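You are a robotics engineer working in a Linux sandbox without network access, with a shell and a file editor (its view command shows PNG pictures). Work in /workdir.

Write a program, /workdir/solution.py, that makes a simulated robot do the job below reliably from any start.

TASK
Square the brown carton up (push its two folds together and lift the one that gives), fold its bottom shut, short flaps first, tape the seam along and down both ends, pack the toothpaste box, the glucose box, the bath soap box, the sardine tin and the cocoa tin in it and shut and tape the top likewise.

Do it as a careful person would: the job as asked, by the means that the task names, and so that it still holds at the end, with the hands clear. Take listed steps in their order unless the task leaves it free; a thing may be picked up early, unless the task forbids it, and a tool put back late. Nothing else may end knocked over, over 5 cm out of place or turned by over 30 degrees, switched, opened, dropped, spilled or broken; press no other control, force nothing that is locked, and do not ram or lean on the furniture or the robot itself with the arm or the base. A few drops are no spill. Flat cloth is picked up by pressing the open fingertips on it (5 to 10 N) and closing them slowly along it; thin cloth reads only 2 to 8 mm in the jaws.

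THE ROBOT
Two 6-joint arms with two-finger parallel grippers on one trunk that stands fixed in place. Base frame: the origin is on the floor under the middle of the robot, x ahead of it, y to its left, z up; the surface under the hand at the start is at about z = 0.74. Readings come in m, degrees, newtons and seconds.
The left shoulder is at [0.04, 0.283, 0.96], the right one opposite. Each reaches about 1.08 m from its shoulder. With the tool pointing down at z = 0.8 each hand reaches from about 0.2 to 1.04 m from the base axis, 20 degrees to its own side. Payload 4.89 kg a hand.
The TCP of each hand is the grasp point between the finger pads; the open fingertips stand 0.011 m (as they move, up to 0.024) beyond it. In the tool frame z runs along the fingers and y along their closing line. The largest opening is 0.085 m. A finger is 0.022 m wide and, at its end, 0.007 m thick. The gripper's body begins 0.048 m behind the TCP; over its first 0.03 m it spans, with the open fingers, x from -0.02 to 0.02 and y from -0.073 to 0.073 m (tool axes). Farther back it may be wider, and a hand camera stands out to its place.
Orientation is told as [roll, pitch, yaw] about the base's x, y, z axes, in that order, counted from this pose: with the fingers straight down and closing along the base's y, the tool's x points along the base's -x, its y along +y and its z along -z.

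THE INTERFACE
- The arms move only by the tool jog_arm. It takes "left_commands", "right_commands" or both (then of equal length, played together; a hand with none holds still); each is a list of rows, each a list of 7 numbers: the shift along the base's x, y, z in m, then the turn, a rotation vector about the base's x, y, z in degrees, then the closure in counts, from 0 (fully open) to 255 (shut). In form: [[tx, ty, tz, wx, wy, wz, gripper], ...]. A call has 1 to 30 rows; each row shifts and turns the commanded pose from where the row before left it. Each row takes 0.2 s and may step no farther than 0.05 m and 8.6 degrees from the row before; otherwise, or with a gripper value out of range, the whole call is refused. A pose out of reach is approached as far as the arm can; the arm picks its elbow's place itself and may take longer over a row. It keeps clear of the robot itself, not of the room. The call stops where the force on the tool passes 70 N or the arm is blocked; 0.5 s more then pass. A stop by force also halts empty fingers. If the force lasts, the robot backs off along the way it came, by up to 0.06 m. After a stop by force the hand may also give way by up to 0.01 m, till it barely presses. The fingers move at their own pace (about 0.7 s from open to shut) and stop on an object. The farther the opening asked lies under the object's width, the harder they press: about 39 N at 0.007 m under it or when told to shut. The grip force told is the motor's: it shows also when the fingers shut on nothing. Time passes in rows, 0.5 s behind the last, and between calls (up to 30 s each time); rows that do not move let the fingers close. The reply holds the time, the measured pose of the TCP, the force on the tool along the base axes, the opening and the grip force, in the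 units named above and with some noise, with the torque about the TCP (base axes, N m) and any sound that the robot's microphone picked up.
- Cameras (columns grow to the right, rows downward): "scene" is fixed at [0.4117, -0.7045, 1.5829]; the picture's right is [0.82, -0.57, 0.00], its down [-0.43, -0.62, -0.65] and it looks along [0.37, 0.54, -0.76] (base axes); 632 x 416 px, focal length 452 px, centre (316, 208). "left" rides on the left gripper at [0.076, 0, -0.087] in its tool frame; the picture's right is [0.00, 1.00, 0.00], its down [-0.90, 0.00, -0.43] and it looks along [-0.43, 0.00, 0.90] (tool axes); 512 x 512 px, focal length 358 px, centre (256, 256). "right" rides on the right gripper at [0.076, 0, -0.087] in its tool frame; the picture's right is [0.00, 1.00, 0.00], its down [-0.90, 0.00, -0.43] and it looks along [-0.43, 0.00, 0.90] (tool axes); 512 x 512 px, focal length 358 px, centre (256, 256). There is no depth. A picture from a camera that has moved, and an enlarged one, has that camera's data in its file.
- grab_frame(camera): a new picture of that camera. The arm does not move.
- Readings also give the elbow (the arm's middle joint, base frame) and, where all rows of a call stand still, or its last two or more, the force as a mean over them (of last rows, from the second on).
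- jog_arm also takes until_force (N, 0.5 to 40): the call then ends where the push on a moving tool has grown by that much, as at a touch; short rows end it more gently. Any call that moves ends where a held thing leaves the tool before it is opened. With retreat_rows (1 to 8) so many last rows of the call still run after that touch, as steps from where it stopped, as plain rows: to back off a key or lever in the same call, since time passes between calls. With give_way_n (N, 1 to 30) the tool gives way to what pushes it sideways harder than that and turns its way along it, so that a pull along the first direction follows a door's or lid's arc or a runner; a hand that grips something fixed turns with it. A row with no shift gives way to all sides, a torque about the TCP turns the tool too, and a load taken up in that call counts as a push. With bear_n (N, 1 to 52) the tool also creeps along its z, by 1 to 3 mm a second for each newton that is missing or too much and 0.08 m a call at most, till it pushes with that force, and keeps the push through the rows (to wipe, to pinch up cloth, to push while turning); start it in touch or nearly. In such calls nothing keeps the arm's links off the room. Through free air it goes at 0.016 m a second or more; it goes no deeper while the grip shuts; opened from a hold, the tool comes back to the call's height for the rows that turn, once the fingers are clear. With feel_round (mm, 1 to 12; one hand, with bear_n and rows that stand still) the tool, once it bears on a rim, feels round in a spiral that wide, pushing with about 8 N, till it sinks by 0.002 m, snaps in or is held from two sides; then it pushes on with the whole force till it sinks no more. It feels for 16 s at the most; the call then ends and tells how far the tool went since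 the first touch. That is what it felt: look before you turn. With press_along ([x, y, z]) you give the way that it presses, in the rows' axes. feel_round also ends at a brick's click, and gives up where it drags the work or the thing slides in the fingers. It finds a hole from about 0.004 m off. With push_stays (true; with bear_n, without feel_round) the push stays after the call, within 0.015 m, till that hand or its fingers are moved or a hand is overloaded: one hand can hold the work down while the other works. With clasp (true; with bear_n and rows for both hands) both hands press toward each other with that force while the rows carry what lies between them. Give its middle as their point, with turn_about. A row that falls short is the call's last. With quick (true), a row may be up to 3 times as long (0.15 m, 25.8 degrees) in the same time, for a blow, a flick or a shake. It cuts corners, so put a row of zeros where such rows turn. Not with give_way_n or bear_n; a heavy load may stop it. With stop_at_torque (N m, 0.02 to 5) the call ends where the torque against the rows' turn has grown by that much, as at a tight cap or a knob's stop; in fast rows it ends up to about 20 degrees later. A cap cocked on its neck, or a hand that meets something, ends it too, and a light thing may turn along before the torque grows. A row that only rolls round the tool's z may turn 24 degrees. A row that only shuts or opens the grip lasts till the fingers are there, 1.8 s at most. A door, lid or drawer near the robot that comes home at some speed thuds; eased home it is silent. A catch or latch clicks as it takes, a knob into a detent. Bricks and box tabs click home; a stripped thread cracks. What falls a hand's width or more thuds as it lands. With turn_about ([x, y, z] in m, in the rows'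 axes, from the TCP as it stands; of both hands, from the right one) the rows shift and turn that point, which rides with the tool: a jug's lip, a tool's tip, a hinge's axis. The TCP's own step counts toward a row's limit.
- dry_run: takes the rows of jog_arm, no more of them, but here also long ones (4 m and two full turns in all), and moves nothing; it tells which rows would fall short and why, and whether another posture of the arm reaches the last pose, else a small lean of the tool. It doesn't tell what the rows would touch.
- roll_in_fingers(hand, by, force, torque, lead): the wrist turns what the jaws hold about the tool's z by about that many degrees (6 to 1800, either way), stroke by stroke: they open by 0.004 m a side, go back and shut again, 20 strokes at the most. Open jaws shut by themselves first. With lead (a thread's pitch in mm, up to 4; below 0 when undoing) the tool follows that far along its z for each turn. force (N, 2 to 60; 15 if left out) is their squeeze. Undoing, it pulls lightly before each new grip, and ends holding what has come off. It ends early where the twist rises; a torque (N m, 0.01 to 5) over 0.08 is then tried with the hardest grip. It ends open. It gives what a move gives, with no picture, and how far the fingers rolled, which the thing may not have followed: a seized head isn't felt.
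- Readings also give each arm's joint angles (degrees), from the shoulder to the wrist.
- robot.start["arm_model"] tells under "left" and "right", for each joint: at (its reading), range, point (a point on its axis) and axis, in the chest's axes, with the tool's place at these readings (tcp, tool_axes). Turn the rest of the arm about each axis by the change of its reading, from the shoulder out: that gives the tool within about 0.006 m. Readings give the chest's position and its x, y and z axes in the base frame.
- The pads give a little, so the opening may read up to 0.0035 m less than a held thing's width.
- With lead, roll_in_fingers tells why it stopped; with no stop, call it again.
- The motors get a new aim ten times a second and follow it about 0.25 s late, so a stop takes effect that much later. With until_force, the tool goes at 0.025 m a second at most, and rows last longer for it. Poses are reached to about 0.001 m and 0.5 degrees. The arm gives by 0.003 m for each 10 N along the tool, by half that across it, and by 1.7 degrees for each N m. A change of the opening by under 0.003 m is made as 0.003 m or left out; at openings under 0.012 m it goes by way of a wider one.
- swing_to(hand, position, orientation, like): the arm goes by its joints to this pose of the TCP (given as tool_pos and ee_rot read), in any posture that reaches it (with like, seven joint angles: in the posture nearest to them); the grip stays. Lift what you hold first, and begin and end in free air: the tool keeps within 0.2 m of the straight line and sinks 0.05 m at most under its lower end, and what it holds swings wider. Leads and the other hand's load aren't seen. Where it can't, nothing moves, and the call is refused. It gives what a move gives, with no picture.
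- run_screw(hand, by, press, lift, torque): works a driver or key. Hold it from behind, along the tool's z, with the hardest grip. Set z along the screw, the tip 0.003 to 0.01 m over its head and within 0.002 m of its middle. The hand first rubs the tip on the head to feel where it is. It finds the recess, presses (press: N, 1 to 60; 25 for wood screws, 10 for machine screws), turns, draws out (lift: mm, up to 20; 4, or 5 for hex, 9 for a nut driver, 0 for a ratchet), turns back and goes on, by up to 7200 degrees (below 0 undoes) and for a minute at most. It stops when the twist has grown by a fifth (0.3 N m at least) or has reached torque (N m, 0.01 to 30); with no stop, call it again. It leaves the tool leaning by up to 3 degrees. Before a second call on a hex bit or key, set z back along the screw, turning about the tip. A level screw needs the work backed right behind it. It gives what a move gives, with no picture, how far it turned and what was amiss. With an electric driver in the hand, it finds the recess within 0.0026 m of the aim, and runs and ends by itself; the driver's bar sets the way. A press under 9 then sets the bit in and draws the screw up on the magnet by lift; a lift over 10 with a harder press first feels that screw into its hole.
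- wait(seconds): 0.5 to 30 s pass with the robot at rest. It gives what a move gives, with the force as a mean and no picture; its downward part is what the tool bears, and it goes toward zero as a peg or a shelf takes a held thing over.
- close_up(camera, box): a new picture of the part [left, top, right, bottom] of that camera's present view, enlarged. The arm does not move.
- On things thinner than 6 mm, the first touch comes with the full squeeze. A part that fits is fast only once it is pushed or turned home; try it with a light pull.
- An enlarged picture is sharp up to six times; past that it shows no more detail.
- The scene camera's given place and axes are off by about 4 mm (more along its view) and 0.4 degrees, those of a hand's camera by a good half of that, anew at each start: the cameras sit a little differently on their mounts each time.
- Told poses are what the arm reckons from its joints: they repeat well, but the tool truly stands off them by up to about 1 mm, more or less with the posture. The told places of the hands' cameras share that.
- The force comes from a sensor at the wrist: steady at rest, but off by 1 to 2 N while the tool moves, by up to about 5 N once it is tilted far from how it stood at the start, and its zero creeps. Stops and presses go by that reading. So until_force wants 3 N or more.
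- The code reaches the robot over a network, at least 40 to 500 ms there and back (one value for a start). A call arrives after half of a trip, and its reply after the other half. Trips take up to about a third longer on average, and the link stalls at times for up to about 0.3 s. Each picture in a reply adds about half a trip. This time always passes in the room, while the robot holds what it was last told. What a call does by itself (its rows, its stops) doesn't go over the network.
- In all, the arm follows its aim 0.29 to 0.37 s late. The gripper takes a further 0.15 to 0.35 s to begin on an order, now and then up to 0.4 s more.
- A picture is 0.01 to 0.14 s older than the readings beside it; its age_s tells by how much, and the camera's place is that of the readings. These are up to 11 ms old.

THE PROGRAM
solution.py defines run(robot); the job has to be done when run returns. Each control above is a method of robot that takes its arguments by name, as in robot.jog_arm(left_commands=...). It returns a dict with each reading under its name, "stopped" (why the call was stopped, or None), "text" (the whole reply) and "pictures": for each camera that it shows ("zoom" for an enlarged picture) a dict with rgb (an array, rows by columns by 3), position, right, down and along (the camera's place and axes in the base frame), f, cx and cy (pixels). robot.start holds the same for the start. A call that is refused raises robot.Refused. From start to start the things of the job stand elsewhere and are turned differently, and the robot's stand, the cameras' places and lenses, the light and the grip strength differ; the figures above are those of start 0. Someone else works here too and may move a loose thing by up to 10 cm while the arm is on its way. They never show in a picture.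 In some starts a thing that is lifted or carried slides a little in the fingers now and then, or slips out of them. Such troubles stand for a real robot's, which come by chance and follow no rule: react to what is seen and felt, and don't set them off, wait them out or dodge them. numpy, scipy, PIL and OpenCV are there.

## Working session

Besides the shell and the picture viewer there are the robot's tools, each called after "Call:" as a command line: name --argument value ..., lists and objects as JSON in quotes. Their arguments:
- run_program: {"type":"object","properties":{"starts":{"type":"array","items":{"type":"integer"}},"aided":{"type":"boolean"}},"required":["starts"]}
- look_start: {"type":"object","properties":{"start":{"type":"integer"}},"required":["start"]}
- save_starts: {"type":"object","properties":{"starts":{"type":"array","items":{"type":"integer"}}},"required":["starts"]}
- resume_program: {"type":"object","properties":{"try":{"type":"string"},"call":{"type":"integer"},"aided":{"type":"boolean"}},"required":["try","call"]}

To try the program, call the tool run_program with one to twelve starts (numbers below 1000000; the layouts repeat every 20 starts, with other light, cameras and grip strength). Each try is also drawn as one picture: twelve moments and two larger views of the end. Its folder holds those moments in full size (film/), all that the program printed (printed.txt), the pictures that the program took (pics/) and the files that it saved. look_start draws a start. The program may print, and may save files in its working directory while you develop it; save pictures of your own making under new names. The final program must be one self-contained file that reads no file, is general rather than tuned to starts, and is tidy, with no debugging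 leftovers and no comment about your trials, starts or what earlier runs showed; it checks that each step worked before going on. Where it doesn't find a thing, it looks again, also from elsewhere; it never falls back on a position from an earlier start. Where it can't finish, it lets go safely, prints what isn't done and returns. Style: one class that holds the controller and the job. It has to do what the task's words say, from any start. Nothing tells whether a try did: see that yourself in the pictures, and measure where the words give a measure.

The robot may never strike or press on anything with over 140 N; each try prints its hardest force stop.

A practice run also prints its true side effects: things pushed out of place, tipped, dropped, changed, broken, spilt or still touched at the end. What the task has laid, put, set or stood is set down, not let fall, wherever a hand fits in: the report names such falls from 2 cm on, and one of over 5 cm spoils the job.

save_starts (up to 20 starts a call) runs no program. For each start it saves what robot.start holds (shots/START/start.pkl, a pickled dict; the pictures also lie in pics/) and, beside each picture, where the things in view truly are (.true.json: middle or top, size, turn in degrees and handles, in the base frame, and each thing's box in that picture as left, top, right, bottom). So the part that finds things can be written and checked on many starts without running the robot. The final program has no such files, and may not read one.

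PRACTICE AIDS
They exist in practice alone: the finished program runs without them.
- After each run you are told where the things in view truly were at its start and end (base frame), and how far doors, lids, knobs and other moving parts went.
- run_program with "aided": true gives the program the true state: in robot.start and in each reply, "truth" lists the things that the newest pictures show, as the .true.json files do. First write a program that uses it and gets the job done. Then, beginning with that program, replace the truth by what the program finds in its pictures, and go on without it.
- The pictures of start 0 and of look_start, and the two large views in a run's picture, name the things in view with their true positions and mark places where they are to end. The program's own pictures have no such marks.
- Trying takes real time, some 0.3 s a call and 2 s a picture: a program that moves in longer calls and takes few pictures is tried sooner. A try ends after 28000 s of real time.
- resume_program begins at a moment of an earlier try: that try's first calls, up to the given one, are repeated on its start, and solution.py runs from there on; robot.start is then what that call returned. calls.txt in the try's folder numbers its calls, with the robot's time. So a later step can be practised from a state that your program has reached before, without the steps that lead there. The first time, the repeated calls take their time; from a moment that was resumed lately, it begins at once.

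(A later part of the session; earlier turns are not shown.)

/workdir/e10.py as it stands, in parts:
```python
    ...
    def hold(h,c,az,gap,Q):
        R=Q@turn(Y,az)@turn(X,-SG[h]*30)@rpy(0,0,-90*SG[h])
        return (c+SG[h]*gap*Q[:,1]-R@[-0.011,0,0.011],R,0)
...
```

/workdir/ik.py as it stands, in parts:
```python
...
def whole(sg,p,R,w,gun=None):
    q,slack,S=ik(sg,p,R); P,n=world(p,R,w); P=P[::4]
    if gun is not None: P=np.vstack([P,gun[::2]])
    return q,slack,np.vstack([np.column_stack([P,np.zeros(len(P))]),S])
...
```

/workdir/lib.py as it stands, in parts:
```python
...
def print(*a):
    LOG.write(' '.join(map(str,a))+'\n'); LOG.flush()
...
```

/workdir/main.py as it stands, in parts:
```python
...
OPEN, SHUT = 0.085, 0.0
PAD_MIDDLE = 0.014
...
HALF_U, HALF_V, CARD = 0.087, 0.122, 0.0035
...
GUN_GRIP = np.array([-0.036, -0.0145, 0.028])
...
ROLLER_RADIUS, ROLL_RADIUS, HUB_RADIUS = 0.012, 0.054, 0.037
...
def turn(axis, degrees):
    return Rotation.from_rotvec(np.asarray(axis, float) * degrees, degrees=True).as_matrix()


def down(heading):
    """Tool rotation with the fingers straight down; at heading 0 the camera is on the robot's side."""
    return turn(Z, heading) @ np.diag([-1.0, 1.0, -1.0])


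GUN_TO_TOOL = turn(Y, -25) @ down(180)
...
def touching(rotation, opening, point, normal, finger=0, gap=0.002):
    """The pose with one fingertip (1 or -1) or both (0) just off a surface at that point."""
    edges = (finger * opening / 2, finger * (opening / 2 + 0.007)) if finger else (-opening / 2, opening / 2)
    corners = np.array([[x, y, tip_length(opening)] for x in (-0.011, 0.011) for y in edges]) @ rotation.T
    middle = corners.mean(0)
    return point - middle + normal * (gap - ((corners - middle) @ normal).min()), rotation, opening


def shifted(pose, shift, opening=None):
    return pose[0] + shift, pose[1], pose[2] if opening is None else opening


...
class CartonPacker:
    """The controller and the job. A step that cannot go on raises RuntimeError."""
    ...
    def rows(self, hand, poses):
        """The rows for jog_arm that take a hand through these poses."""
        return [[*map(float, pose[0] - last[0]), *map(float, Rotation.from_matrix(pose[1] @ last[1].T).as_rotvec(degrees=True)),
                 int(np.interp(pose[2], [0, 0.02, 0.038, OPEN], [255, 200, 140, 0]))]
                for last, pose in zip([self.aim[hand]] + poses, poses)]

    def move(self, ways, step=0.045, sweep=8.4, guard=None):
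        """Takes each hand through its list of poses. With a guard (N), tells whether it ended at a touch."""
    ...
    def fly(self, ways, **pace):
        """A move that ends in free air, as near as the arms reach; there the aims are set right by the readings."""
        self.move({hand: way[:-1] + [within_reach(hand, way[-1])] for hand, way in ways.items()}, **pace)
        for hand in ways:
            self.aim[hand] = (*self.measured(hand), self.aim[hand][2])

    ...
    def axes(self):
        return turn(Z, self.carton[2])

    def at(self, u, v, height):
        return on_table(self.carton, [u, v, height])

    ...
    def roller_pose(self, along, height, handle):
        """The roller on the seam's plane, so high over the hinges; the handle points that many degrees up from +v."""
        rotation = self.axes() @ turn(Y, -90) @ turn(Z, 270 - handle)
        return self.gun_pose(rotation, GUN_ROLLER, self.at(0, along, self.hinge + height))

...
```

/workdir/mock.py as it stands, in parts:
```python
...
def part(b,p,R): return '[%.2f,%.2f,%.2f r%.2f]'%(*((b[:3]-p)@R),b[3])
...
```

```bash
cd /workdir; cat geo.py; cat > tmp/p1.py <<'E'
import sys; sys.path.insert(0,'.')
import numpy as np, ik as K
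from main import *
import mock
np.set_printoptions(precision=3, suppress=True, linewidth=200)
class J(CartonPacker):
    def __init__(s,c,h): s.carton=np.array(c); s.hinge=h; s.sag=0
def gaps(c,h,lean=(27,-20,-135),uv=(.066,.07),verbose=False):
    j=J(c,h); rot=j.axes()@turn(Y,lean[0])@turn(X,lean[1])@down(lean[2]); hold=touching(rot,SHUT,j.at(*uv,h+CARD/2),Z,gap=-.002)
    q,sl,BL=K.whole(1,hold[0],hold[1],0); top=CARD/2+ROLLER_RADIUS; wall=HALF_V+top; out=[]
    for st in [(-.015,top,65),(.06,top,65),(HALF_V,top,65),(wall-.004,.008,42),(wall+.003,CARD/2,20),(wall,-.03,24),(wall,-.06,32),(wall,-.06,59),(wall+.05,-.06,62),(wall+.1,-.04,75)]:
        p,R,_=j.roller_pose(*st); G=R@GUN_TO_TOOL.T; gun=(K.GUN-GUN_GRIP)@G.T+p+PAD_MIDDLE*R[:,2]
        q2,s2,BR=K.whole(-1,p,R,.022,gun); q2,s2,BA=K.whole(-1,p,R,.022,None)
        row=[]
        for B in (BR,BA):
            D=np.linalg.norm(BL[:,None,:3]-B[None,:,:3],axis=2)-BL[:,None,3]-B[None,:,3]; a,b=np.unravel_index(D.argmin(),D.shape); row.append(D.min()*1000)
            if verbose: print(st,'%.0f'%(D.min()*1000),'L',mock.part(BL[a],hold[0],hold[1]),BL[a,:3],'R',mock.part(B[b],p,R),B[b,:3])
        out.append(row)
    return np.array(out),sl
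if __name__=='__main__':
    gaps((.6447,-.1507,20.3),.187,verbose=True)
    for x in (.56,.6,.645):
        for y in (-.3,-.25,-.2,-.15,-.1):
            g,sl=gaps((x,y,20),.187); g2,_=gaps((x,y,20),.104); print(x,y,g.min(0).round(),g2.min(0).round(),round(sl*1000))
E
python3 tmp/p1.py; for d in runs/04[025]_start*; do echo -n "$d "; grep "carton bottom shut" $d/log.txt | head -1; done | cut -c1-90
```

```text
import numpy as np
from kin import *
from scipy.spatial import cKDTree
def boxpts(lo,hi,res=0.004):
    ax=[np.linspace(a,b,max(2,int(np.ceil((b-a)/res))+1)) for a,b in zip(lo,hi)]
    G=np.stack(np.meshgrid(*ax,indexing='ij'),-1); m=np.ones(G.shape[:3],bool); m[1:-1,1:-1,1:-1]=False
    return G[m]
def link(a,b,r,xw):
    a,b=np.array(a),np.array(b); d=unit(b-a); n=np.array([-d[1],d[0]]); L=np.linalg.norm(b-a)
    o=[a+d*t+n*s for t in np.linspace(0,L,int(L/.004)+2) for s in(-r,r)]+[c+r*np.array([np.cos(t),np.sin(t)]) for c in(a,b) for t in np.linspace(0,6.28,10)]
    return np.array([[x,p[0],-p[1]] for p in o for x in np.linspace(-xw,xw,5)])
def tipext(w):
    s=(w/2+0.008-0.0125)/0.0572; return 0.011+0.0572*(np.sqrt(1-s*s)-0.747)*0.87
_c={}
def hand(w):
    w=round(w,3)
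    if w in _c: return _c[w]
    e=tipext(w); f=w/0.085; y=w/2
    P={}
    P['pad']=boxpts([-.011,y,e-.0375],[.011,y+.007,e],.003)
    P['finger']=boxpts([-.008,y+.007,e-.04],[.008,y+.0125,e-.006],.003)
    a=np.radians(np.interp(f,[0,1],[-42,7])); top=np.array([.0306,.084])+.032*np.array([np.cos(a),np.sin(a)])
    bot=np.array([y+.025,.049-e]); inn=np.array([y+.008,.044-e])
    P['knuckle']=np.vstack([link(top,bot,.0065,.0135),link([.0306,.084],top,.0065,.008),link(bot,inn,.005,.0135)])
    P['inner']=link([.0125,.077],inn,.0065,.0195)
    P={k:np.vstack([v,v*[1,-1,1]]) for k,v in P.items()}
    P['palm']=np.vstack([boxpts([-.015,-.022,-.07],[.015,.022,-.048]),boxpts([-.015,-.043,-.1],[.015,.043,-.07])])
    P['base']=np.array([[.04*np.cos(t),.04*np.sin(t),-h] for t in np.linspace(0,6.28,40) for h in np.arange(.1,.29,.006)])
    P['conn']=boxpts([-.054,-.0175,-.12],[-.03,.0175,-.083])
    P['cam']=np.vstack([boxpts([-.012,-.014,-.025],[.012,.014,0])@turn(Y,-25.5).T+[.076,0,-.087],boxpts([.04,-.005,-.125],[.07,.005,-.103])])
    names=np.concatenate([[k]*len(v) for k,v in P.items()]); _c[w]=(np.vstack(list(P.values())),names); return _c[w]
def world(p,R,w): P,n=hand(w); return P@R.T+p,n
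def sdf(P,box):
    c,A,h=box; q=np.abs((P-c)@A)-h
def carton(c,ang,depth=0.187):
    """c: centre at the long hinge plane; ang: dict L,R,N,F in degrees"""
    B={}
    for k,w,half,dz,ln in(('L',Y,.122,-.004,.082),('R',-Y,.122,-.004,.082),('N',-X,.087,0,.12),('F',X,.087,0,.12)):
        a=np.radians(ang.get(k,0)); d=-w*np.sin(a)+Z*np.cos(a); n=w*np.cos(a)+Z*np.sin(a); t=np.cross(w,Z)
        B[k]=(c+w*half+dz*Z+.043*d,np.column_stack([d,n,t]),np.array([.043,.00175,ln]))
        B['wall'+k]=(c+w*half+(dz-depth)/2*Z,np.column_stack([Z,w,t]),np.array([(depth+dz)/2,.00175,ln]))
    return B
def clear(p,R,w,B,lim=0.012):
    P,n=world(p,R,w); o=[]
    for k,b in B.items():
        d=sdf(P,b)
        for part in dict.fromkeys(n[d<lim]): o.append(f"{k}:{part}{d[n==part].min()*1000:.0f}")
    return ' '.join(o)
def between(a,b):
    P,n=world(*a); Q,m=world(*b); d,i=cKDTree(P).query(Q); j=d.argmin(); return f"{n[i[j]]}-{m[j]}{d[j]*1000:.0f}"
def seg(a,b,r): n=int(np.linalg.norm(b-a)/.012)+2; return np.column_stack([np.linspace(a,b,n),np.full(n,r)])
def links(a):
    t,R,P,A=a.fk(a.q); w3=t-.242*R[:,2]; e=P[1]+(P[2]-P[1])-A[1]*((P[2]-P[1])@A[1]); lat=unit(P[4]-P[3]); rad=unit(w3-P[4])
    return np.vstack([seg(P[1],e,.055),seg(e,P[2],.06),seg(P[2],P[3],.04),seg(P[3]-.02*lat,P[4],.041),seg(P[4]-.02*rad,w3,.041),seg(w3-.02*R[:,2],t-.13*R[:,2],.04)])
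def cyl(c,r,z0,z1): return np.array([[c[0]+q*np.cos(t),c[1]+q*np.sin(t),z] for t in np.linspace(0,6.28,int(r*900)+8) for z in np.linspace(z0,z1,8) for q in((r,r*.6,r*.2) if z in(z0,z1) else (r,))])
GUN=np.vstack([cyl((.0365,.011),.054,.003,.053),cyl((.0365,.011),.014,.053,.058),cyl((.1415,-.048),.012,.003,.055),boxpts([-.153,-.025,.013],[-.02,-.004,.045],.007),boxpts([-.02,-.05,0],[.10,.02,.003],.008),boxpts([.10,-.055,0],[.135,-.02,.003],.008),boxpts([.12,-.04,.003],[.135,-.022,.055],.007)])
def body(a,w,gun=None):
    P,n=world(a.p,a.Rc,w); B=np.vstack([np.column_stack([P[::3],np.zeros(len(P[::3]))]),links(a)])
    if gun is not None: B=np.vstack([B,np.column_stack([gun,np.zeros(len(gun))])])
    return B
def gap(A,B):
    best=(9,None)
    for ra in np.unique(A[:,3]):
        T=cKDTree(A[A[:,3]==ra,:3]); d,i=T.query(B[:,:3]); d=d-ra-B[:,3]; j=d.argmin()
        if d[j]<best[0]: best=(d[j],(ra,B[j]))
    return best
(-0.015, 0.01375, 65) 58 L [-0.05,-0.01,-0.08 r0.00] [ 0.689 -0.052  1.052] R [0.02,0.04,0.06 r0.00] [ 0.656 -0.099  1.065]
(-0.015, 0.01375, 65) 92 L [-0.05,-0.02,-0.11 r0.00] [ 0.688 -0.039  1.071] R [-0.01,0.02,0.02 r0.00] [ 0.639 -0.103  1.116]
(0.06, 0.01375, 65) 27 L [-0.01,-0.01,0.02 r0.00] [ 0.67  -0.061  0.943] R [0.14,0.04,0.11 r0.00] [ 0.648 -0.076  0.944]
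(0.06, 0.01375, 65) 85 L [-0.05,-0.02,-0.11 r0.00] [ 0.688 -0.039  1.071] R [0.01,0.01,0.02 r0.00] [ 0.61  -0.046  1.102]
(0.122, 0.01375, 65) 22 L [-0.01,-0.06,-0.06 r0.00] [ 0.647 -0.013  1.015] R [0.08,0.00,0.08 r0.00] [ 0.628 -0.022  1.02 ]
(0.122, 0.01375, 65) 59 L [-0.02,-0.10,-0.23 r0.04] [0.658 0.077 1.17 ] R [-0.01,0.02,0.02 r0.00] [0.592 0.026 1.116]
(0.13175, 0.008, 42) 21 L [-0.01,-0.06,-0.06 r0.00] [ 0.647 -0.013  1.015] R [0.10,-0.03,0.09 r0.00] [ 0.627 -0.02   1.013]
(0.13175, 0.008, 42) 59 L [-0.01,-0.14,-0.24 r0.04] [0.625 0.104 1.176] R [-0.01,-0.02,0.02 r0.00] [0.572 0.067 1.1  ]
(0.13875, 0.00175, 20) 32 L [-0.00,-0.06,-0.06 r0.00] [ 0.649 -0.003  1.013] R [0.11,-0.03,0.10 r0.00] [0.618 0.004 1.007]
(0.13875, 0.00175, 20) 56 L [-0.01,-0.58,-0.17 r0.06] [0.198 0.232 1.156] R [0.00,-0.00,-0.26 r0.04] [0.271 0.141 1.061]
(0.13575, -0.03, 24) 35 L [-0.00,-0.06,-0.06 r0.00] [ 0.649 -0.003  1.013] R [0.09,-0.06,0.08 r0.00] [0.615 0.004 1.008]
(0.13575, -0.03, 24) 74 L [-0.00,-0.59,-0.16 r0.06] [0.19  0.235 1.148] R [-0.00,-0.00,-0.26 r0.04] [0.275 0.129 1.047]
(0.13575, -0.06, 32) 33 L [-0.01,-0.06,-0.06 r0.00] [ 0.649 -0.007  1.011] R [0.08,-0.07,0.08 r0.00] [ 0.618 -0.002  1.002]
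(0.13575, -0.06, 32) 89 L [-0.01,-0.57,-0.17 r0.06] [0.206 0.23  1.165] R [-0.00,-0.00,-0.26 r0.04] [0.284 0.107 1.051]
(0.13575, -0.06, 59) 23 L [-0.01,-0.14,-0.24 r0.04] [0.625 0.104 1.176] R [-0.11,-0.01,-0.02 r0.00] [0.573 0.089 1.142]
(0.13575, -0.06, 59) 70 L [-0.01,-0.06,-0.06 r0.00] [ 0.647 -0.01   1.018] R [0.01,-0.02,0.02 r0.00] [0.585 0.017 1.034]
(0.18575000000000003, -0.06, 62) 25 L [-0.01,-0.06,-0.06 r0.00] [ 0.647 -0.013  1.015] R [0.05,-0.08,0.07 r0.00] [ 0.622 -0.014  1.014]
(0.18575000000000003, -0.06, 62) 94 L [-0.01,-0.14,-0.24 r0.04] [0.625 0.104 1.176] R [-0.02,-0.02,-0.02 r0.00] [0.545 0.068 1.073]
(0.23575000000000002, -0.04, 75) 17 L [-0.01,-0.14,-0.24 r0.04] [0.625 0.104 1.176] R [-0.10,-0.01,-0.02 r0.00] [0.567 0.104 1.169]
(0.23575000000000002, -0.04, 75) 73 L [-0.01,-0.14,-0.24 r0.04] [0.625 0.104 1.176] R [-0.01,-0.02,0.02 r0.00] [0.574 0.075 1.078]
0.56 -0.3 [21. 63.] [21. 63.] 104
0.56 -0.25 [21. 61.] [21. 61.] 133
0.56 -0.2 [21. 59.] [21. 59.] 160
0.56 -0.15 [18. 50.] [18. 59.] 183
0.56 -0.1 [17. 22.] [17. 51.] 204
0.6 -0.3 [21. 62.] [21. 62.] 73
0.6 -0.25 [21. 60.] [21. 60.] 101
0.6 -0.2 [20. 59.] [20. 59.] 127
0.6 -0.15 [17. 54.] [17. 59.] 149
0.6 -0.1 [16. 33.] [16. 58.] 169
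0.645 -0.3 [21. 61.] [21. 61.] 38
0.645 -0.25 [21. 60.] [21. 60.] 64
0.645 -0.2 [19. 59.] [19. 59.] 89
0.645 -0.15 [17. 54.] [17. 59.] 110
0.645 -0.1 [14. 41.] [14. 58.] 129
runs/040_start73    carton bottom shut [ 0.5733 -0.2151 19.2563] q0.98 (-2,-2,0)
runs/040_start79    carton bottom shut [ 0.5746 -0.2147 21.4828] q0.98 (-1,-3,0)
runs/040_start80    carton bottom shut [ 0.6459 -0.1553 20.4606] q0.98 (2,-4,0)
runs/040_start81    carton bottom shut [ 0.5928 -0.2029 20.7269] q1.00 (1,-2,-0)
runs/040_start82    carton bottom shut [ 0.5636 -0.2271 21.2325] q0.96 (4,-1,0)
runs/040_start83    carton bottom shut [ 0.5771 -0.2232 20.5669] q0.96 (-1,-5,-0)
runs/040_start84    carton bottom shut [ 0.5723 -0.1994 18.7978] q1.00 (0,7,-0)
runs/040_start85    carton bottom shut [ 0.5893 -0.2048 20.5448] q1.00 (-1,-4,-0)
runs/040_start86    carton bottom shut [ 0.5914 -0.207  20.1391] q1.00 (-3,-4,0)
runs/040_start87    carton bottom shut [ 0.5787 -0.2119 20.8036] q0.98 (2,-2,-0)
runs/042_start88    carton bottom shut [ 0.6354 -0.1529 19.8031] q0.99 (-4,-0,-0)
runs/042_start89    carton bottom shut [ 0.588  -0.2004 19.4553] q0.98 (-3,-1,0)
runs/042_start90    carton bottom shut [ 0.577  -0.2129 21.1615] q0.98 (1,-3,0)
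runs/042_start91    carton bottom shut [ 0.6406 -0.1536 18.7075] q1.00 (-1,-1,-0)
runs/042_start92    carton bottom shut [ 0.5959 -0.2121 20.2866] q1.00 (-0,-2,0)
runs/042_start93    carton bottom shut [ 0.5767 -0.2125 20.5798] q0.98 (1,-4,-0)
runs/042_start94    carton bottom shut [ 0.5546 -0.2348 20.8192] q1.00 (-3,-4,-0)
runs/042_start95    carton bottom shut [ 0.6016 -0.2014 20.5616] q0.96 (4,-2,-0)
runs/042_start96    carton bottom shut [ 0.5733 -0.2181 20.7278] q0.97 (-2,-3,1)
runs/042_start97    carton bottom shut [ 0.5832 -0.2117 21.5461] q0.95 (2,0,1)
runs/042_start98    carton bottom shut [ 0.5944 -0.203  20.0977] q1.00 (-1,-2,0)
runs/042_start99    carton bottom shut [ 0.5747 -0.2106 21.6619] q0.98 (0,-1,1)
runs/045_start100    carton bottom shut [ 0.6447 -0.1507 20.3174] q0.98 (3,-1,0)
runs/045_start101    carton bottom shut [ 0.5981 -0.209  21.9249] q1.00 (1,-4,-0)
runs/045_start102    carton bottom shut [ 0.5594 -0.2308 20.1642] q0.96 (-0,0,0)
runs/045_start103    carton bottom shut [ 0.5686 -0.214  19.46  ] q0.95 (-4,-0,0)
runs/045_start104    carton bottom shut [ 0.5735 -0.2026 19.6778] q1.00 (1,4,-0)
runs/045_start105    carton bottom shut [ 0.6028 -0.2029 20.8673] q1.00 (4,-3,-0)
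runs/045_start106    carton bottom shut [ 0.5911 -0.2002 21.3107] q1.00 (1,0,0)
runs/045_start107    carton bottom shut [ 0.5765 -0.2087 19.7019] q0.98 (1,-3,-0)
runs/045_start108    carton bottom shut [ 0.6402 -0.1577 19.3179] q0.99 (-1,-3,-1)
runs/045_start109    carton bottom shut [ 0.5971 -0.2142 20.0333] q0.98 (2,-1,0)
runs/045_start110    carton bottom shut [ 0.5787 -0.2144 21.2075] q1.00 (1,-3,0)
runs/045_start111    carton bottom shut [ 0.6494 -0.1523 19.5032] q1.00 (1,-1,-0)
```

```bash
cd /workdir; cat > tmp/p2.py <<'E'
import sys; sys.path.insert(0,'.'); sys.path.insert(0,'tmp')
from p1 import *
def arm_gap(c,h,st):
    j=J(c,h); rot=j.axes()@turn(Y,27)@turn(X,-20)@down(-135); hold=touching(rot,SHUT,j.at(.066,.07,h+CARD/2),Z,gap=-.002)
    BL=K.ik(1,hold[0],hold[1])[2]; p,R,_=j.roller_pose(*st); BR=K.ik(-1,p,R)[2]
    return (np.linalg.norm(BL[:,None,:3]-BR[None,:,:3],axis=2)-BL[:,None,3]-BR[None,:,3]).min()*1000
wall=HALF_V+CARD/2+ROLLER_RADIUS
for c in [(.6447,-.1507,20.3),(.6494,-.1523,19.5),(.6459,-.1553,20.46),(.6354,-.1529,19.8),(.6406,-.1536,18.7),(.65,-.14,22),(.59,-.2,21),(.57,-.18,23)]:
    print(c,[round(arm_gap(c,.187,(wall+.003,CARD/2,h))) for h in (20,22,24,26,28)],[round(arm_gap(c,.187,(wall,-.017,h))) for h in (20,22,24,26)])
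E
python3 tmp/p2.py; grep -n "hub" runs/045_start100/log.txt; sed -n '/tape_seam/p' runs/045_start111/log.txt | cut -c1-150 | head -24
```

```text
(0.6447, -0.1507, 20.3) [56, 54, 52, 51, 51] [70, 68, 66, 65]
(0.6494, -0.1523, 19.5) [53, 50, 48, 47, 46] [67, 64, 62, 61]
(0.6459, -0.1553, 20.46) [58, 56, 54, 53, 53] [72, 70, 68, 67]
(0.6354, -0.1529, 19.8) [55, 53, 52, 51, 50] [69, 67, 65, 64]
(0.6406, -0.1536, 18.7) [51, 48, 46, 45, 44] [65, 62, 60, 59]
(0.65, -0.14, 22) [59, 57, 56, 55, 55] [72, 70, 69, 68]
(0.59, -0.2, 21) [84, 84, 84, 84, 85] [96, 96, 95, 96]
(0.57, -0.18, 23) [84, 84, 85, 87, 89] [95, 95, 96, 97]
125:   hub [ 1.3  2.2 -3. ] sag 0.0
127:   hub [ 3.3  2.8 -7.6] sag 0.0
130:   hub [-0.9  2.5 -5.2] sag 3.7
115 [267] tape_seam:1074 L(607,-45,952) F(-1.0,-1.3,18.5) w38 R(740,-447,956) F(-0.7,-1.7,-6.4) w22 M0.24 g37  bbf=90 C(566,-182,876)y20t90 fbf=90 lbf
127 [287] tape_seam:1079 L(607,-44,952) F(-1.0,-0.8,18.6) w38 R(662,-226,1120) F(0.8,-2.3,-3.9) w22 M0.20 g37 ## heard: rip bbf=90 C(566,-182,876)y20t
128 [288] tape_seam:1082 L(607,-44,952) F(-0.9,-1.1,18.4) w38 R(658,-216,1122) F(0.8,-2.6,2.5) w22 M0.36 g36  bbf=90 C(566,-182,876)y20t90 fbf=90 lbf=
146 [320] tape_seam:1088 L(694,-50,954) F(-1.7,1.2,19.2) w0 R(537,128,1022) F(0.1,-2.5,-5.2) w22 M0.37 g37  bbf=90 C(567,-182,876)y20t90 fbf=90 lbf=90
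147 [322] tape_seam:1092 L(694,-50,954) F(-1.8,1.9,19.4) w0 R(538,128,1004) F(-0.2,-1.6,-5.0) w22 M0.29 g37  bbf=90 C(567,-182,876)y20t90 fbf=90 lbf=9
150 [326] tape_seam:1092 L(694,-50,954) F(-1.5,1.2,19.0) w0 R(540,121,1002) F(-2.2,2.5,-3.6) w22 M0.49 g38  bbf=90 C(567,-182,876)y20t90 fbf=90 lbf=90
151 [327] tape_seam:1092 L(694,-50,954) F(-1.3,1.3,19.3) w0 R(542,116,998) F(-0.8,1.8,-3.8) w22 M0.50 g37 ## heard: rip bbf=90 C(567,-182,876)y20t90 f
153 [329] tape_seam:1092 L(694,-50,954) F(-1.6,1.2,19.4) w0 R(544,110,996) F(-1.2,3.5,-3.6) w22 M0.51 g37  bbf=90 C(567,-182,876)y20t90 fbf=90 lbf=90 
154 [331] tape_seam:1092 L(694,-50,954) F(-1.2,0.9,19.3) w0 R(546,104,992) F(-0.8,2.3,-3.6) w22 M0.55 g37  bbf=90 C(567,-182,876)y20t90 fbf=90 lbf=90 
157 [335] tape_seam:1097 L(694,-50,954) F(-1.0,1.2,19.0) w0 R(553,85,1010) F(-0.7,1.3,-6.2) w22 M0.81 g36  bbf=90 C(567,-182,876)y20t90 fbf=90 lbf=90 
160 [339] tape_seam:1097 L(694,-50,954) F(-1.3,1.0,19.0) w0 R(558,70,1021) F(-0.6,2.3,-5.4) w22 M0.85 g37  bbf=90 C(567,-182,876)y20t90 fbf=90 lbf=90 
161 [340] tape_seam:1097 L(694,-51,954) F(-0.7,-0.4,18.6) w0 R(561,60,1029) F(-2.0,5.1,-3.3) w22 M0.74 g38 ## heard: snap bbf=90 C(567,-183,876)y21t90
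162 [342] tape_seam:1101 L(694,-51,954) F(-1.1,-0.1,19.0) w0 R(557,74,1044) F(1.0,-1.6,-4.3) w22 M0.28 g37  bbf=90 C(567,-183,876)y21t90 fbf=90 lbf=90
163 [345] tape_seam:1104 L(669,259,1085) F(-0.5,-1.0,-0.1) w0 R(557,75,1044) F(0.3,-1.8,-5.1) w22 M0.29 g36  bbf=90 C(569,-183,876)y21t90 fbf=90 lbf=9
301 [718] tape_seam:1074 L(607,-44,868) F(-1.6,-0.9,15.3) w38 R(738,-447,873) F(0.0,-1.6,-5.8) w22 M0.18 g36  bbf=90 btf=90 C(727,-123,792)y20t90 fbf=
314 [740] tape_seam:1079 L(607,-44,868) F(-1.8,-0.9,15.7) w38 R(660,-225,1037) F(0.3,-1.8,-3.7) w22 M0.14 g37 ## heard: rip bbf=90 btf=90 C(727,-123,7
315 [741] tape_seam:1082 L(607,-44,868) F(-1.4,-0.4,15.2) w38 R(657,-215,1038) F(0.3,-1.6,-3.2) w22 M0.14 g36  bbf=90 btf=90 C(727,-123,792)y20t90 fbf
331 [771] tape_seam:1088 L(691,-49,870) F(-4.8,2.0,19.6) w0 R(535,130,940) F(0.3,-1.1,-4.6) w22 M0.24 g37  bbf=90 btf=90 C(727,-123,792)y20t90 fbf=90 
332 [772] tape_seam:1092 L(691,-49,870) F(-4.7,2.5,19.5) w0 R(536,128,921) F(0.0,-1.3,-4.9) w22 M0.22 g37  bbf=90 btf=90 C(727,-123,792)y20t90 fbf=90 
337 [779] tape_seam:1092 L(691,-49,870) F(-3.6,1.9,19.6) w0 R(538,120,919) F(-1.6,4.4,-3.2) w22 M0.54 g36  bbf=90 btf=90 C(727,-123,792)y20t90 fbf=90 
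338 [780] tape_seam:1092 L(691,-49,870) F(-4.3,2.2,19.8) w0 R(540,114,916) F(-1.0,4.0,-3.3) w22 M0.47 g37 ## heard: rip bbf=90 btf=90 C(727,-123,792)y
339 [782] tape_seam:1092 L(691,-49,870) F(-3.8,2.1,19.5) w0 R(543,108,914) F(-0.8,3.6,-3.3) w22 M0.71 g37 ## heard: snap, rip bbf=90 btf=90 C(727,-123
342 [785] tape_seam:1092 L(691,-50,870) F(-3.7,1.4,19.1) w0 R(545,101,910) F(-1.5,5.2,-2.8) w22 M0.71 g36  bbf=90 btf=90 C(727,-123,792)y20t90 fbf=90 
343 [787] tape_seam:1097 L(691,-50,870) F(-3.7,2.0,19.7) w0 R(551,83,927) F(-0.4,3.2,-5.8) w22 M0.76 g37 ## heard: rip bbf=90 btf=90 C(727,-123,792)y2
```

```bash
cd /workdir; cat dev.py | head -70; cat > x_gap.py <<'E'
def run(robot):
    job = CartonPacker(robot)
    top = CARD / 2 + ROLLER_RADIUS; wall = HALF_V + top; out = open('gap.txt', 'w'); first = True
    for c in [(.6447, -.1507, 20.3), (.64, -.155, 18.5), (.575, -.21, 20), (.555, -.235, 21)]:
        for hinge in (.187, .104):
            job.carton, job.hinge, job.sag = np.array(c), hinge, 0
            job.fly({'right': [shifted(job.roller_pose(-0.05, top, 65), .02 * Z)]})
            for lean in [(27, -20, -135), (33, -20, -135), (39, -20, -135), (33, -10, -135), (33, -30, -135), (27, -5, -135), (27, -32, -135)]:
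                rot = job.axes() @ turn(Y, lean[0]) @ turn(X, lean[1]) @ down(lean[2])
                hold = touching(rot, SHUT, job.at(.066, .07, hinge + CARD / 2), Z, gap=-.002)
                try: job.move({'left': [hold]})
                except RuntimeError as e: print(c, hinge, lean, 'LEFT', str(e)[:100], file=out); continue
                res = []
                for sag in (-6, -3, 0, 3, 6, 9, 12):
                    job.sag = sag
                    sts = [(a, top, 65) for a in (-.03, .03, .08)] + [(wall - ROLLER_RADIUS + (ROLLER_RADIUS + .003) * np.cos(a), CARD / 2 + ROLLER_RADIUS * np.sin(a), h) for a, h in zip(np.linspace(np.pi / 2, 0, 9), np.linspace(65, 20, 9))]
                    sts += [(wall, -.017, 20), (wall, -.04, 26), (wall, -.06, 32), (wall, -.06, 46), (wall, -.06, 59), (wall + .05, -.06, 62), (wall + .1, -.04, 75)]
                    r = robot.dry_run(right_commands=job.rows('right', [job.roller_pose(*s) for s in sts]))
                    if first: print(r['text'], file=out); first = False
                    m = re.findall(r"row (\d+): the arm would meet the (\w+)[^;]*; short by ([\d.]+)", r['text'])
                    res.append(f"{sag}:" + (f"r{m[0][0]}{m[0][1][0]}{float(m[0][2])*1000:.0f}" if m else 'ok' if 'short' not in r['text'] else r['text'][:200]))
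                job.sag = 0
                print(c, hinge, lean, *res, file=out)
    out.close()
E
cat main.py x_gap.py > solution.py
```

```text
import json, traceback, sys, pickle, base64, zlib
np.set_printoptions(precision=4, suppress=True, linewidth=200)
LOG = open('log.txt', 'w')
def log(*a):
    LOG.write(' '.join(map(str, a)) + '\n'); LOG.flush()
def mm(v): return '(' + ','.join(f'{x*1000:.0f}' for x in v) + ')'
class Spy:
    def __init__(s, robot):
        s.robot = robot; s.start = robot.start; s.Refused = robot.Refused; s.T = {}; s.now = {}; s.n = 0; s.pics = []; s.take(robot.start); s.job = None
    def dump(s):
        with open('states.pkl', 'ab') as f: pickle.dump((s.n, {k: v for k, v in s.job.__dict__.items() if k not in ('robot', 'reading', 'fixed')}, s.T), f)
        if len(s.job.fixed): np.save('fixed.npy', s.job.fixed)
    def take(s, r):
        t = r.get('truth')
        if t:
            t = t['things'] if isinstance(t, dict) else t
            s.now = {x['name'].replace('brown carton ', ''): x for x in t}; s.T.update(s.now)
        return r
    def where(s):
        f = sys._getframe(2); names = []
        while f and len(names) < 6:
            if f.f_code.co_name not in ('move', 'fly', 'follow', '<dictcomp>', '<listcomp>', 'picture', 'set_opening', 'travel', 'hover'): names.append(f'{f.f_code.co_name}:{f.f_lineno}')
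            f = f.f_back
        return names[0]
    def state(s):
        o = []
        for n, t in sorted(s.now.items()):
            k = ''.join(w[0] for w in n.split())
            if 'now' in t and k not in ('bw', 'rw') and abs(t['now'] - (90 if k == 'lw' else 0)) > 1.5: o.append(f"{k}={t['now']:.0f}")
            elif n == 'brown carton' and 'centre' in t: o.append(f"C{mm(t['centre'])}y{t['yaw']+90:.0f}t{t['tilt']}")
        return ' '.join(o)
    def jog_arm(s, **k):
        s.dump(); r = s.take(s.robot.jog_arm(**k)); s.n += 1
        o = f"{s.n} [{r['time_s']:.0f}] {s.where()}"
        for h in SIDE:
            if h + '_commands' in k or np.linalg.norm(r[h + '_wrist_force']) > 5:
                o += f" {h[0].upper()}{mm(r[h+'_tool_pos'])} F(" + ','.join(f'{x:.1f}' for x in r[h + '_wrist_force']) + f") w{r[h+'_grip_width']*1000:.0f}"
                if h == 'right' and abs(r['right_grip_width'] - .022) < .004: o += f" M{np.linalg.norm(r['right_ft_torque']):.2f} g{r['right_grip_force']:.0f}"
        if r['stopped']: o += ' STOP ' + r['stopped'][11:75]
        ex = [l for l in r['text'].split('\n') if not l.startswith(('stops so', 'left_', 'right_', 'time_s', 'chest', 'left j', 'right j', 'stopped'))]
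        log(o, ('## ' + ' / '.join(ex)[:230]) if ex else '', s.state()); return r
    def grab_frame(s, camera):
        s.dump(); r = s.take(s.robot.grab_frame(camera=camera)); s.n += 1
        s.pics.append(dict(n=s.n, camera=camera, where=s.where(), truth=s.now, position=list(map(float, r['pictures'][camera]['position'])),
                           carton=None if s.job.carton is None else list(map(float, s.job.carton)), hinge=s.job.hinge,
                           pose={h: [list(map(float, s.job.reading[h + '_tool_pos'])), list(map(float, s.job.reading[h + '_ee_rot'])), float(s.job.width(h))] for h in SIDE}))
        json.dump(s.pics, open('pics.json', 'w')); return r
    def __getattr__(s, name):
        def call(**k):
            s.dump(); s.n += 1; return s.take(getattr(s.robot, name)(**k))
        return call
NAMES = {'tape gun': 'red tape gun'}
def true_place(T, name):
    t = T[NAMES.get(name, name)]; return np.array([*t['centre'][:2], t['yaw']], float)
def true_carton(T, state):
    t = T['brown carton']; yaw = wrap(t['yaw'] + 90, 180); Q = turn(Z, yaw); c = np.array(t['centre'])
    if state == 'flat': c = c - .085 * Q[:, 1]
    elif state.startswith('lying'): c = c - .085 * np.cos(np.radians(T.get('left wall', {}).get('now', 90))) * Q[:, 1]
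    else: c = c + .087 * Q[:, 0] * (1 if c[2] > .84 else -1)
    return np.array([c[0], c[1], yaw])
class Aided(CartonPacker):
    def see_carton(s, views, stages):
        q = super().see_carton(views, stages); e = ''
        try:
            tr = true_carton(s.robot.now, s.stage); e = mm([*((s.carton - tr)[:2] @ turn(Z, tr[2])[:2, :2]), wrap(s.carton[2] - tr[2], 180) / 1000])
        except Exception: pass
        log('   carton', s.stage, s.carton, f'q{q:.2f}', e); return q
    def sighting(s, name, views, where, base=0.0):
        r = super().sighting(name, views, where, base); log('   thing', name, r[1], f'P{r[2]}' if r[2] else '', f'q{r[0]:.2f}', err(s.robot.T, name, r[1]), where.__name__[:2]); return r
    def hub_offset(s):
```

Call:
run_program --starts '[100]' --aided true

```text
start 100: the program ran to its end; ended at 227 s after 456 calls; force stops 0; side effects: none; picture: runs/046_start100/film.png
truly, at the start (base frame, m): toothpaste box middle [0.631, 0.265, 0.757], turned -163.0 degrees; brown carton inside top [0.751, -0.195, 0.828], turned -94.0 degrees; glucose box middle [0.604, 0.146, 0.76], turned 138.0 degrees; bath soap box middle [0.756, 0.022, 0.756], turned 104.0 degrees; sardine tin middle [0.952, 0.068, 0.753], turned 103.0 degrees; cocoa tin middle [0.582, -0.067, 0.762], turned -87.0 degrees; brown carton back bottom flap middle [0.69, -0.361, 0.752], turned to 0.0 degrees (shut 90.0, open 0.0); brown carton right bottom flap middle [0.691, -0.396, 0.745], turned to -0.0 degrees (shut 90.0, open 0.0); brown carton back wall middle [0.784, -0.368, 0.752], turned to 178.0 degrees (shut 90.0, open 0.0); brown carton front bottom flap middle [0.702, -0.192, 0.742], turned to 0.0 degrees (shut 90.0, open 0.0); brown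 carton left bottom flap middle [0.708, -0.157, 0.749], turned to 0.0 degrees (shut 90.0, open 0.0); brown carton left wall middle [0.798, -0.163, 0.749], turned to 2.0 degrees (shut 90.0, open 0.0); brown carton back top flap middle [0.877, -0.374, 0.752], turned to 0.0 degrees (shut 90.0, open 0.0)
truly, at the end (base frame, m): toothpaste box middle [0.631, 0.265, 0.757], turned -163.0 degrees; brown carton inside top [0.751, -0.195, 0.828], turned -94.0 degrees; glucose box middle [0.604, 0.146, 0.76], turned 138.0 degrees; bath soap box middle [0.756, 0.022, 0.756], turned 104.0 degrees; sardine tin middle [0.952, 0.068, 0.753], turned 103.0 degrees; cocoa tin middle [0.582, -0.067, 0.762], turned -87.0 degrees; brown carton left bottom flap middle [0.708, -0.157, 0.749], turned to 0.0 degrees (shut 90.0, open 0.0); brown carton front bottom flap middle [0.702, -0.192, 0.742], turned to 0.0 degrees (shut 90.0, open 0.0); brown carton left wall middle [0.798, -0.163, 0.749], turned to 2.0 degrees (shut 90.0, open 0.0); brown carton back bottom flap middle [0.69, -0.361, 0.752], turned to 0.0 degrees (shut 90.0, open 0.0); brown carton right bottom flap middle [0.691, -0.396, 0.745], turned to -0.0 degrees (shut 90.0, open 0.0); brown carton left top flap middle [0.888, -0.17, 0.749], turned to 0.0 degrees (shut 90.0, open 0.0); brown carton back wall middle [0.784, -0.368, 0.752], turned to 178.0 degrees (shut 90.0, open 0.0); brown carton front top flap middle [0.889, -0.205, 0.742], turned to 0.0 degrees (shut 90.0, open 0.0); brown carton back top flap middle [0.877, -0.374, 0.752], turned to 0.0 degrees (shut 90.0, open 0.0)
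truly, parts that move: brown carton back bottom flap turns from 90 (shut) to 0 (open) degrees: 0 at the start, 0 to 0 on the way, 0 at the end; brown carton right bottom flap turns from 90 (shut) to 0 (open) degrees: -0 at the start, -0 to -0 on the way, -0 at the end; brown carton back wall turns from 90 (shut) to 0 (open) degrees: 178 at the start, 178 to 178 on the way, 178 at the end; brown carton front bottom flap turns from 90 (shut) to 0 (open) degrees: 0 at the start, 0 to 0 on the way, 0 at the end; brown carton left bottom flap turns from 90 (shut) to 0 (open) degrees: 0 at the start, 0 to 0 on the way, 0 at the end; brown carton left wall turns from 90 (shut) to 0 (open) degrees: 2 at the start, 2 to 2 on the way, 2 at the end; brown carton back top flap turns from 90 (shut) to 0 (open) degrees: 0 at the start, 0 to 0 on the way, 0 at the end; brown carton left top flap turns from 90 (shut) to 0 (open) degrees: 0 at the start, 0 to 0 on the way, 0 at the end
```

```bash
cd /workdir; cat runs/046_start100/gap.txt | cut -c1-220
```

```text
every row is in reach
(0.6447, -0.1507, 20.3) 0.187 (27, -20, -135) -6:ok -3:ok 0:ok 3:ok 6:r8o19 9:r7o9 12:r7o16
(0.6447, -0.1507, 20.3) 0.187 (33, -20, -135) -6:ok -3:ok 0:ok 3:r8o7 6:r7o4 9:r7o13 12:r7o19
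(0.6447, -0.1507, 20.3) 0.187 (39, -20, -135) -6:ok -3:ok 0:r9o13 3:r8o17 6:r7o7 9:r7o15 12:r7o20
(0.6447, -0.1507, 20.3) 0.187 (33, -10, -135) -6:ok -3:r8o14 0:r7o5 3:r7o13 6:r7o20 9:r6o4 12:r6o7
(0.6447, -0.1507, 20.3) 0.187 (33, -30, -135) -6:ok -3:ok 0:ok 3:ok 6:ok 9:r8o14 12:r7o5
(0.6447, -0.1507, 20.3) 0.187 (27, -5, -135) -6:r8o8 -3:r8o24 0:r7o12 3:r7o20 6:r6o5 9:r6o8 12:r6o11
(0.6447, -0.1507, 20.3) 0.187 (27, -32, -135) -6:ok -3:ok 0:ok 3:ok 6:ok 9:ok 12:r8o13
(0.6447, -0.1507, 20.3) 0.104 (27, -20, -135) -6:ok -3:ok 0:ok 3:ok 6:ok 9:ok 12:ok
(0.6447, -0.1507, 20.3) 0.104 (33, -20, -135) -6:ok -3:ok 0:ok 3:ok 6:ok 9:ok 12:r7o15
(0.6447, -0.1507, 20.3) 0.104 (39, -20, -135) -6:ok -3:ok 0:ok 3:ok 6:ok 9:r7o4 12:r7o21
(0.6447, -0.1507, 20.3) 0.104 (33, -10, -135) -6:ok -3:ok 0:ok 3:ok 6:r7o15 9:r6o8 12:r6o15
(0.6447, -0.1507, 20.3) 0.104 (33, -30, -135) -6:ok -3:ok 0:ok 3:ok 6:ok 9:ok 12:ok
(0.6447, -0.1507, 20.3) 0.104 (27, -5, -135) -6:ok -3:ok 0:ok 3:r7o5 6:r6o4 9:r6o15 12:r6o20
(0.6447, -0.1507, 20.3) 0.104 (27, -32, -135) -6:ok -3:ok 0:ok 3:ok 6:ok 9:ok 12:ok
(0.64, -0.155, 18.5) 0.187 (27, -20, -135) -6:ok -3:ok 0:ok 3:r8o16 6:r7o9 9:r7o17 12:r7o21
(0.64, -0.155, 18.5) 0.187 (33, -20, -135) -6:ok -3:ok 0:r8o4 3:r7o4 6:r7o13 9:r7o20 12:r7o24
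(0.64, -0.155, 18.5) 0.187 (39, -20, -135) -6:ok -3:r9o12 0:r8o17 3:r7o8 6:r7o15 9:r7o21 12:r6o4
(0.64, -0.155, 18.5) 0.187 (33, -10, -135) -6:r8o14 -3:r7o7 0:r7o14 3:r7o22 6:r6o5 9:r6o9 12:r6o11
(0.64, -0.155, 18.5) 0.187 (33, -30, -135) -6:ok -3:ok 0:ok 3:ok 6:r8o12 9:r7o5 12:r7o13
(0.64, -0.155, 18.5) 0.187 (27, -5, -135) -6:r7o4 -3:r7o14 0:r7o22 3:r6o7 6:r6o10 9:r6o12 12:r6o13
(0.64, -0.155, 18.5) 0.187 (27, -32, -135) -6:ok -3:ok 0:ok 3:ok 6:ok 9:r8o10 12:r8o22
(0.64, -0.155, 18.5) 0.104 (27, -20, -135) -6:ok -3:ok 0:ok 3:ok 6:ok 9:ok 12:r7o15
(0.64, -0.155, 18.5) 0.104 (33, -20, -135) -6:ok -3:ok 0:ok 3:ok 6:ok 9:r7o9 12:r7o24
(0.64, -0.155, 18.5) 0.104 (39, -20, -135) -6:ok -3:ok 0:ok 3:ok 6:r8o8 9:r7o17 12:r6o8
(0.64, -0.155, 18.5) 0.104 (33, -10, -135) -6:ok -3:ok 0:ok 3:r7o9 6:r6o5 9:r6o15 12:r6o21
(0.64, -0.155, 18.5) 0.104 (33, -30, -135) -6:ok -3:ok 0:ok 3:ok 6:ok 9:ok 12:ok
(0.64, -0.155, 18.5) 0.104 (27, -5, -135) -6:ok -3:ok 0:ok 3:r7o21 6:r6o13 9:r6o20 12:r5o4
(0.64, -0.155, 18.5) 0.104 (27, -32, -135) -6:ok -3:ok 0:ok 3:ok 6:ok 9:ok 12:ok
(0.575, -0.21, 20) 0.187 (27, -20, -135) -6:ok -3:ok 0:ok 3:ok 6:ok 9:ok 12:ok
(0.575, -0.21, 20) 0.187 (33, -20, -135) -6:ok -3:ok 0:ok 3:ok 6:ok 9:ok 12:r9o19
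(0.575, -0.21, 20) 0.187 (39, -20, -135) -6:ok -3:ok 0:ok 3:ok 6:ok 9:ok 12:r9o24
(0.575, -0.21, 20) 0.187 (33, -10, -135) -6:ok -3:ok 0:ok 3:ok 6:r9o14 9:r8o13 12:r7o4
(0.575, -0.21, 20) 0.187 (33, -30, -135) -6:ok -3:ok 0:ok 3:ok 6:ok 9:ok 12:ok
(0.575, -0.21, 20) 0.187 (27, -5, -135) -6:ok -3:ok 0:ok 3:ok 6:r8o10 9:r8o24 12:r7o9
(0.575, -0.21, 20) 0.187 (27, -32, -135) -6:ok -3:ok 0:ok 3:ok 6:ok 9:ok 12:ok
(0.575, -0.21, 20) 0.104 (27, -20, -135) -6:ok -3:ok 0:ok 3:ok 6:ok 9:ok 12:ok
(0.575, -0.21, 20) 0.104 (33, -20, -135) -6:ok -3:ok 0:ok 3:ok 6:ok 9:ok 12:ok
(0.575, -0.21, 20) 0.104 (39, -20, -135) -6:ok -3:ok 0:ok 3:ok 6:ok 9:ok 12:ok
(0.575, -0.21, 20) 0.104 (33, -10, -135) -6:ok -3:ok 0:ok 3:ok 6:ok 9:ok 12:ok
(0.575, -0.21, 20) 0.104 (33, -30, -135) -6:ok -3:ok 0:ok 3:ok 6:ok 9:ok 12:ok
(0.575, -0.21, 20) 0.104 (27, -5, -135) -6:ok -3:ok 0:ok 3:ok 6:ok 9:ok 12:r8o16
(0.575, -0.21, 20) 0.104 (27, -32, -135) -6:ok -3:ok 0:ok 3:ok 6:ok 9:ok 12:ok
(0.555, -0.235, 21) 0.187 (27, -20, -135) -6:ok -3:ok 0:ok 3:ok 6:ok 9:ok 12:ok
(0.555, -0.235, 21) 0.187 (33, -20, -135) -6:ok -3:ok 0:ok 3:ok 6:ok 9:ok 12:ok
(0.555, -0.235, 21) 0.187 (39, -20, -135) -6:ok -3:ok 0:ok 3:ok 6:ok 9:ok 12:ok
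(0.555, -0.235, 21) 0.187 (33, -10, -135) -6:ok -3:ok 0:ok 3:ok 6:ok 9:ok 12:r9o17
(0.555, -0.235, 21) 0.187 (33, -30, -135) -6:ok -3:ok 0:ok 3:ok 6:ok 9:ok 12:ok
(0.555, -0.235, 21) 0.187 (27, -5, -135) -6:ok -3:ok 0:ok 3:ok 6:ok 9:r9o12 12:r8o10
(0.555, -0.235, 21) 0.187 (27, -32, -135) -6:ok -3:ok 0:ok 3:ok 6:ok 9:ok 12:ok
(0.555, -0.235, 21) 0.104 (27, -20, -135) -6:r13r6 -3:ok 0:ok 3:ok 6:ok 9:ok 12:ok
(0.555, -0.235, 21) 0.104 (33, -20, -135) -6:r13r6 -3:ok 0:ok 3:ok 6:ok 9:ok 12:ok
(0.555, -0.235, 21) 0.104 (39, -20, -135) -6:r13r6 -3:ok 0:ok 3:ok 6:ok 9:ok 12:ok
(0.555, -0.235, 21) 0.104 (33, -10, -135) -6:r13r6 -3:ok 0:ok 3:ok 6:ok 9:ok 12:ok
(0.555, -0.235, 21) 0.104 (33, -30, -135) -6:r13r6 -3:ok 0:ok 3:ok 6:ok 9:ok 12:ok
(0.555, -0.235, 21) 0.104 (27, -5, -135) -6:r13r6 -3:ok 0:ok 3:ok 6:ok 9:ok 12:ok
(0.555, -0.235, 21) 0.104 (27, -32, -135) -6:r13r6 -3:ok 0:ok 3:ok 6:ok 9:ok 12:ok
```

```bash
cd /workdir; cat > tmp/p3.py <<'E'
import sys; sys.path.insert(0,'.'); sys.path.insert(0,'tmp')
from p1 import *
top=CARD/2+ROLLER_RADIUS; wall=HALF_V+top
edge=[(wall-ROLLER_RADIUS+.015*np.cos(a),CARD/2+ROLLER_RADIUS*np.sin(a),h) for a,h in zip(np.linspace(np.pi/2,0,9),np.linspace(65,20,9))]
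def gg(c,h,lean,sag):
    j=J(c,h); rot=j.axes()@turn(Y,lean[0])@turn(X,lean[1])@down(lean[2]); hold=touching(rot,SHUT,j.at(.066,.07,h+CARD/2),Z,gap=-.002)
    q,sl,BL=K.whole(1,hold[0],hold[1],0); AL=K.ik(1,hold[0],hold[1])[2]; j.sag=sag; arm=9; gs=[]
    for st in edge:
        p,R,_=j.roller_pose(*st); BR=K.ik(-1,p,R)[2]; n=np.linalg.norm(AL[:,:3]-hold[0],axis=1)>.45
        arm=min(arm,(np.linalg.norm(AL[n,None,:3]-BR[None,:,:3],axis=2)-AL[n,None,3]-BR[None,:,3]).min())
    for st in [(.06,top,65),(HALF_V,top,65),edge[4],(wall,-.06,32),(wall,-.06,50),(wall,-.06,59),(wall+.05,-.06,62),(wall+.1,-.04,75)]:
        p,R,_=j.roller_pose(*st); G=R@GUN_TO_TOOL.T@turn(Y,sag); gun=(K.GUN-GUN_GRIP)@G.T+p+PAD_MIDDLE*R[:,2]
        gs.append(round(K.gap(BL,K.whole(-1,p,R,.022,gun)[2])[0]*1000))
    return round(arm*1000),gs,q.round(),round(sl*1000)
for c in [(.64,-.155,18.5),(.575,-.21,20)]:
  for lean in [(27,-20,-135),(27,-27,-135),(27,-32,-135),(24,-30,-135),(30,-34,-135),(27,-32,-125),(27,-32,-145)]:
    print(c,lean,[gg(c,.187,lean,s)[0] for s in (3,6,9)],*gg(c,.187,lean,0))
E
python3 tmp/p3.py
```

```text
(0.64, -0.155, 18.5) (27, -20, -135) [30, 19, 9] 42 [27, 20, 21, 33, 27, 23, 25, 17] [ 18.  44.  59.  94.  58. -96.] 106
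(0.64, -0.155, 18.5) (27, -27, -135) [46, 35, 26] 57 [27, 18, 10, 25, 19, 8, 6, 2] [ 16.  41.  67. 103.  53. -95.] 137
(0.64, -0.155, 18.5) (27, -32, -135) [54, 44, 35] 65 [27, 15, -5, 19, 0, 1, -5, -4] [ 15.  40.  73. 110.  49. -94.] 159
(0.64, -0.155, 18.5) (24, -30, -135) [56, 46, 37] 67 [26, 12, -11, 18, -3, -6, -12, -12] [ 16.  39.  72. 111.  52. -94.] 158
(0.64, -0.155, 18.5) (30, -34, -135) [52, 42, 32] 63 [27, 17, 2, 21, 4, 10, 2, 5] [ 14.  40.  73. 110.  46. -94.] 160
(0.64, -0.155, 18.5) (27, -32, -125) [54, 44, 35] 65 [26, 13, -5, 21, 0, 1, -5, -4] [ 15.  40.  73. 110.  49. -84.] 159
(0.64, -0.155, 18.5) (27, -32, -145) [54, 44, 35] 65 [27, 19, -5, 22, 0, 1, -5, -4] [  15.   40.   73.  110.   49. -104.] 159
(0.575, -0.21, 20) (27, -20, -135) [71, 58, 46] 84 [27, 22, 21, 33, 27, 25, 25, 22] [ 23.  40.  69. 103.  57. -88.] 142
(0.575, -0.21, 20) (27, -27, -135) [81, 69, 57] 94 [27, 18, 13, 25, 18, 16, 13, 13] [ 22.  37.  77. 114.  53. -86.] 175
(0.575, -0.21, 20) (27, -32, -135) [86, 74, 62] 98 [27, 15, 6, 19, 7, 15, 6, 13] [ 21.  36.  82. 122.  49. -84.] 198
(0.575, -0.21, 20) (24, -30, -135) [87, 75, 64] 99 [26, 12, -1, 18, 1, 8, -1, 3] [ 22.  35.  81. 121.  53. -85.] 195
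(0.575, -0.21, 20) (30, -34, -135) [85, 73, 61] 97 [27, 17, 13, 21, 13, 18, 14, 22] [ 20.  36.  82. 122.  46. -84.] 202
(0.575, -0.21, 20) (27, -32, -125) [86, 74, 62] 98 [26, 13, 6, 21, 7, 15, 7, 13] [ 21.  36.  82. 122.  49. -74.] 198
(0.575, -0.21, 20) (27, -32, -145) [86, 74, 62] 98 [27, 19, 6, 22, 7, 18, 7, 13] [ 21.  36.  82. 122.  49. -94.] 198
```

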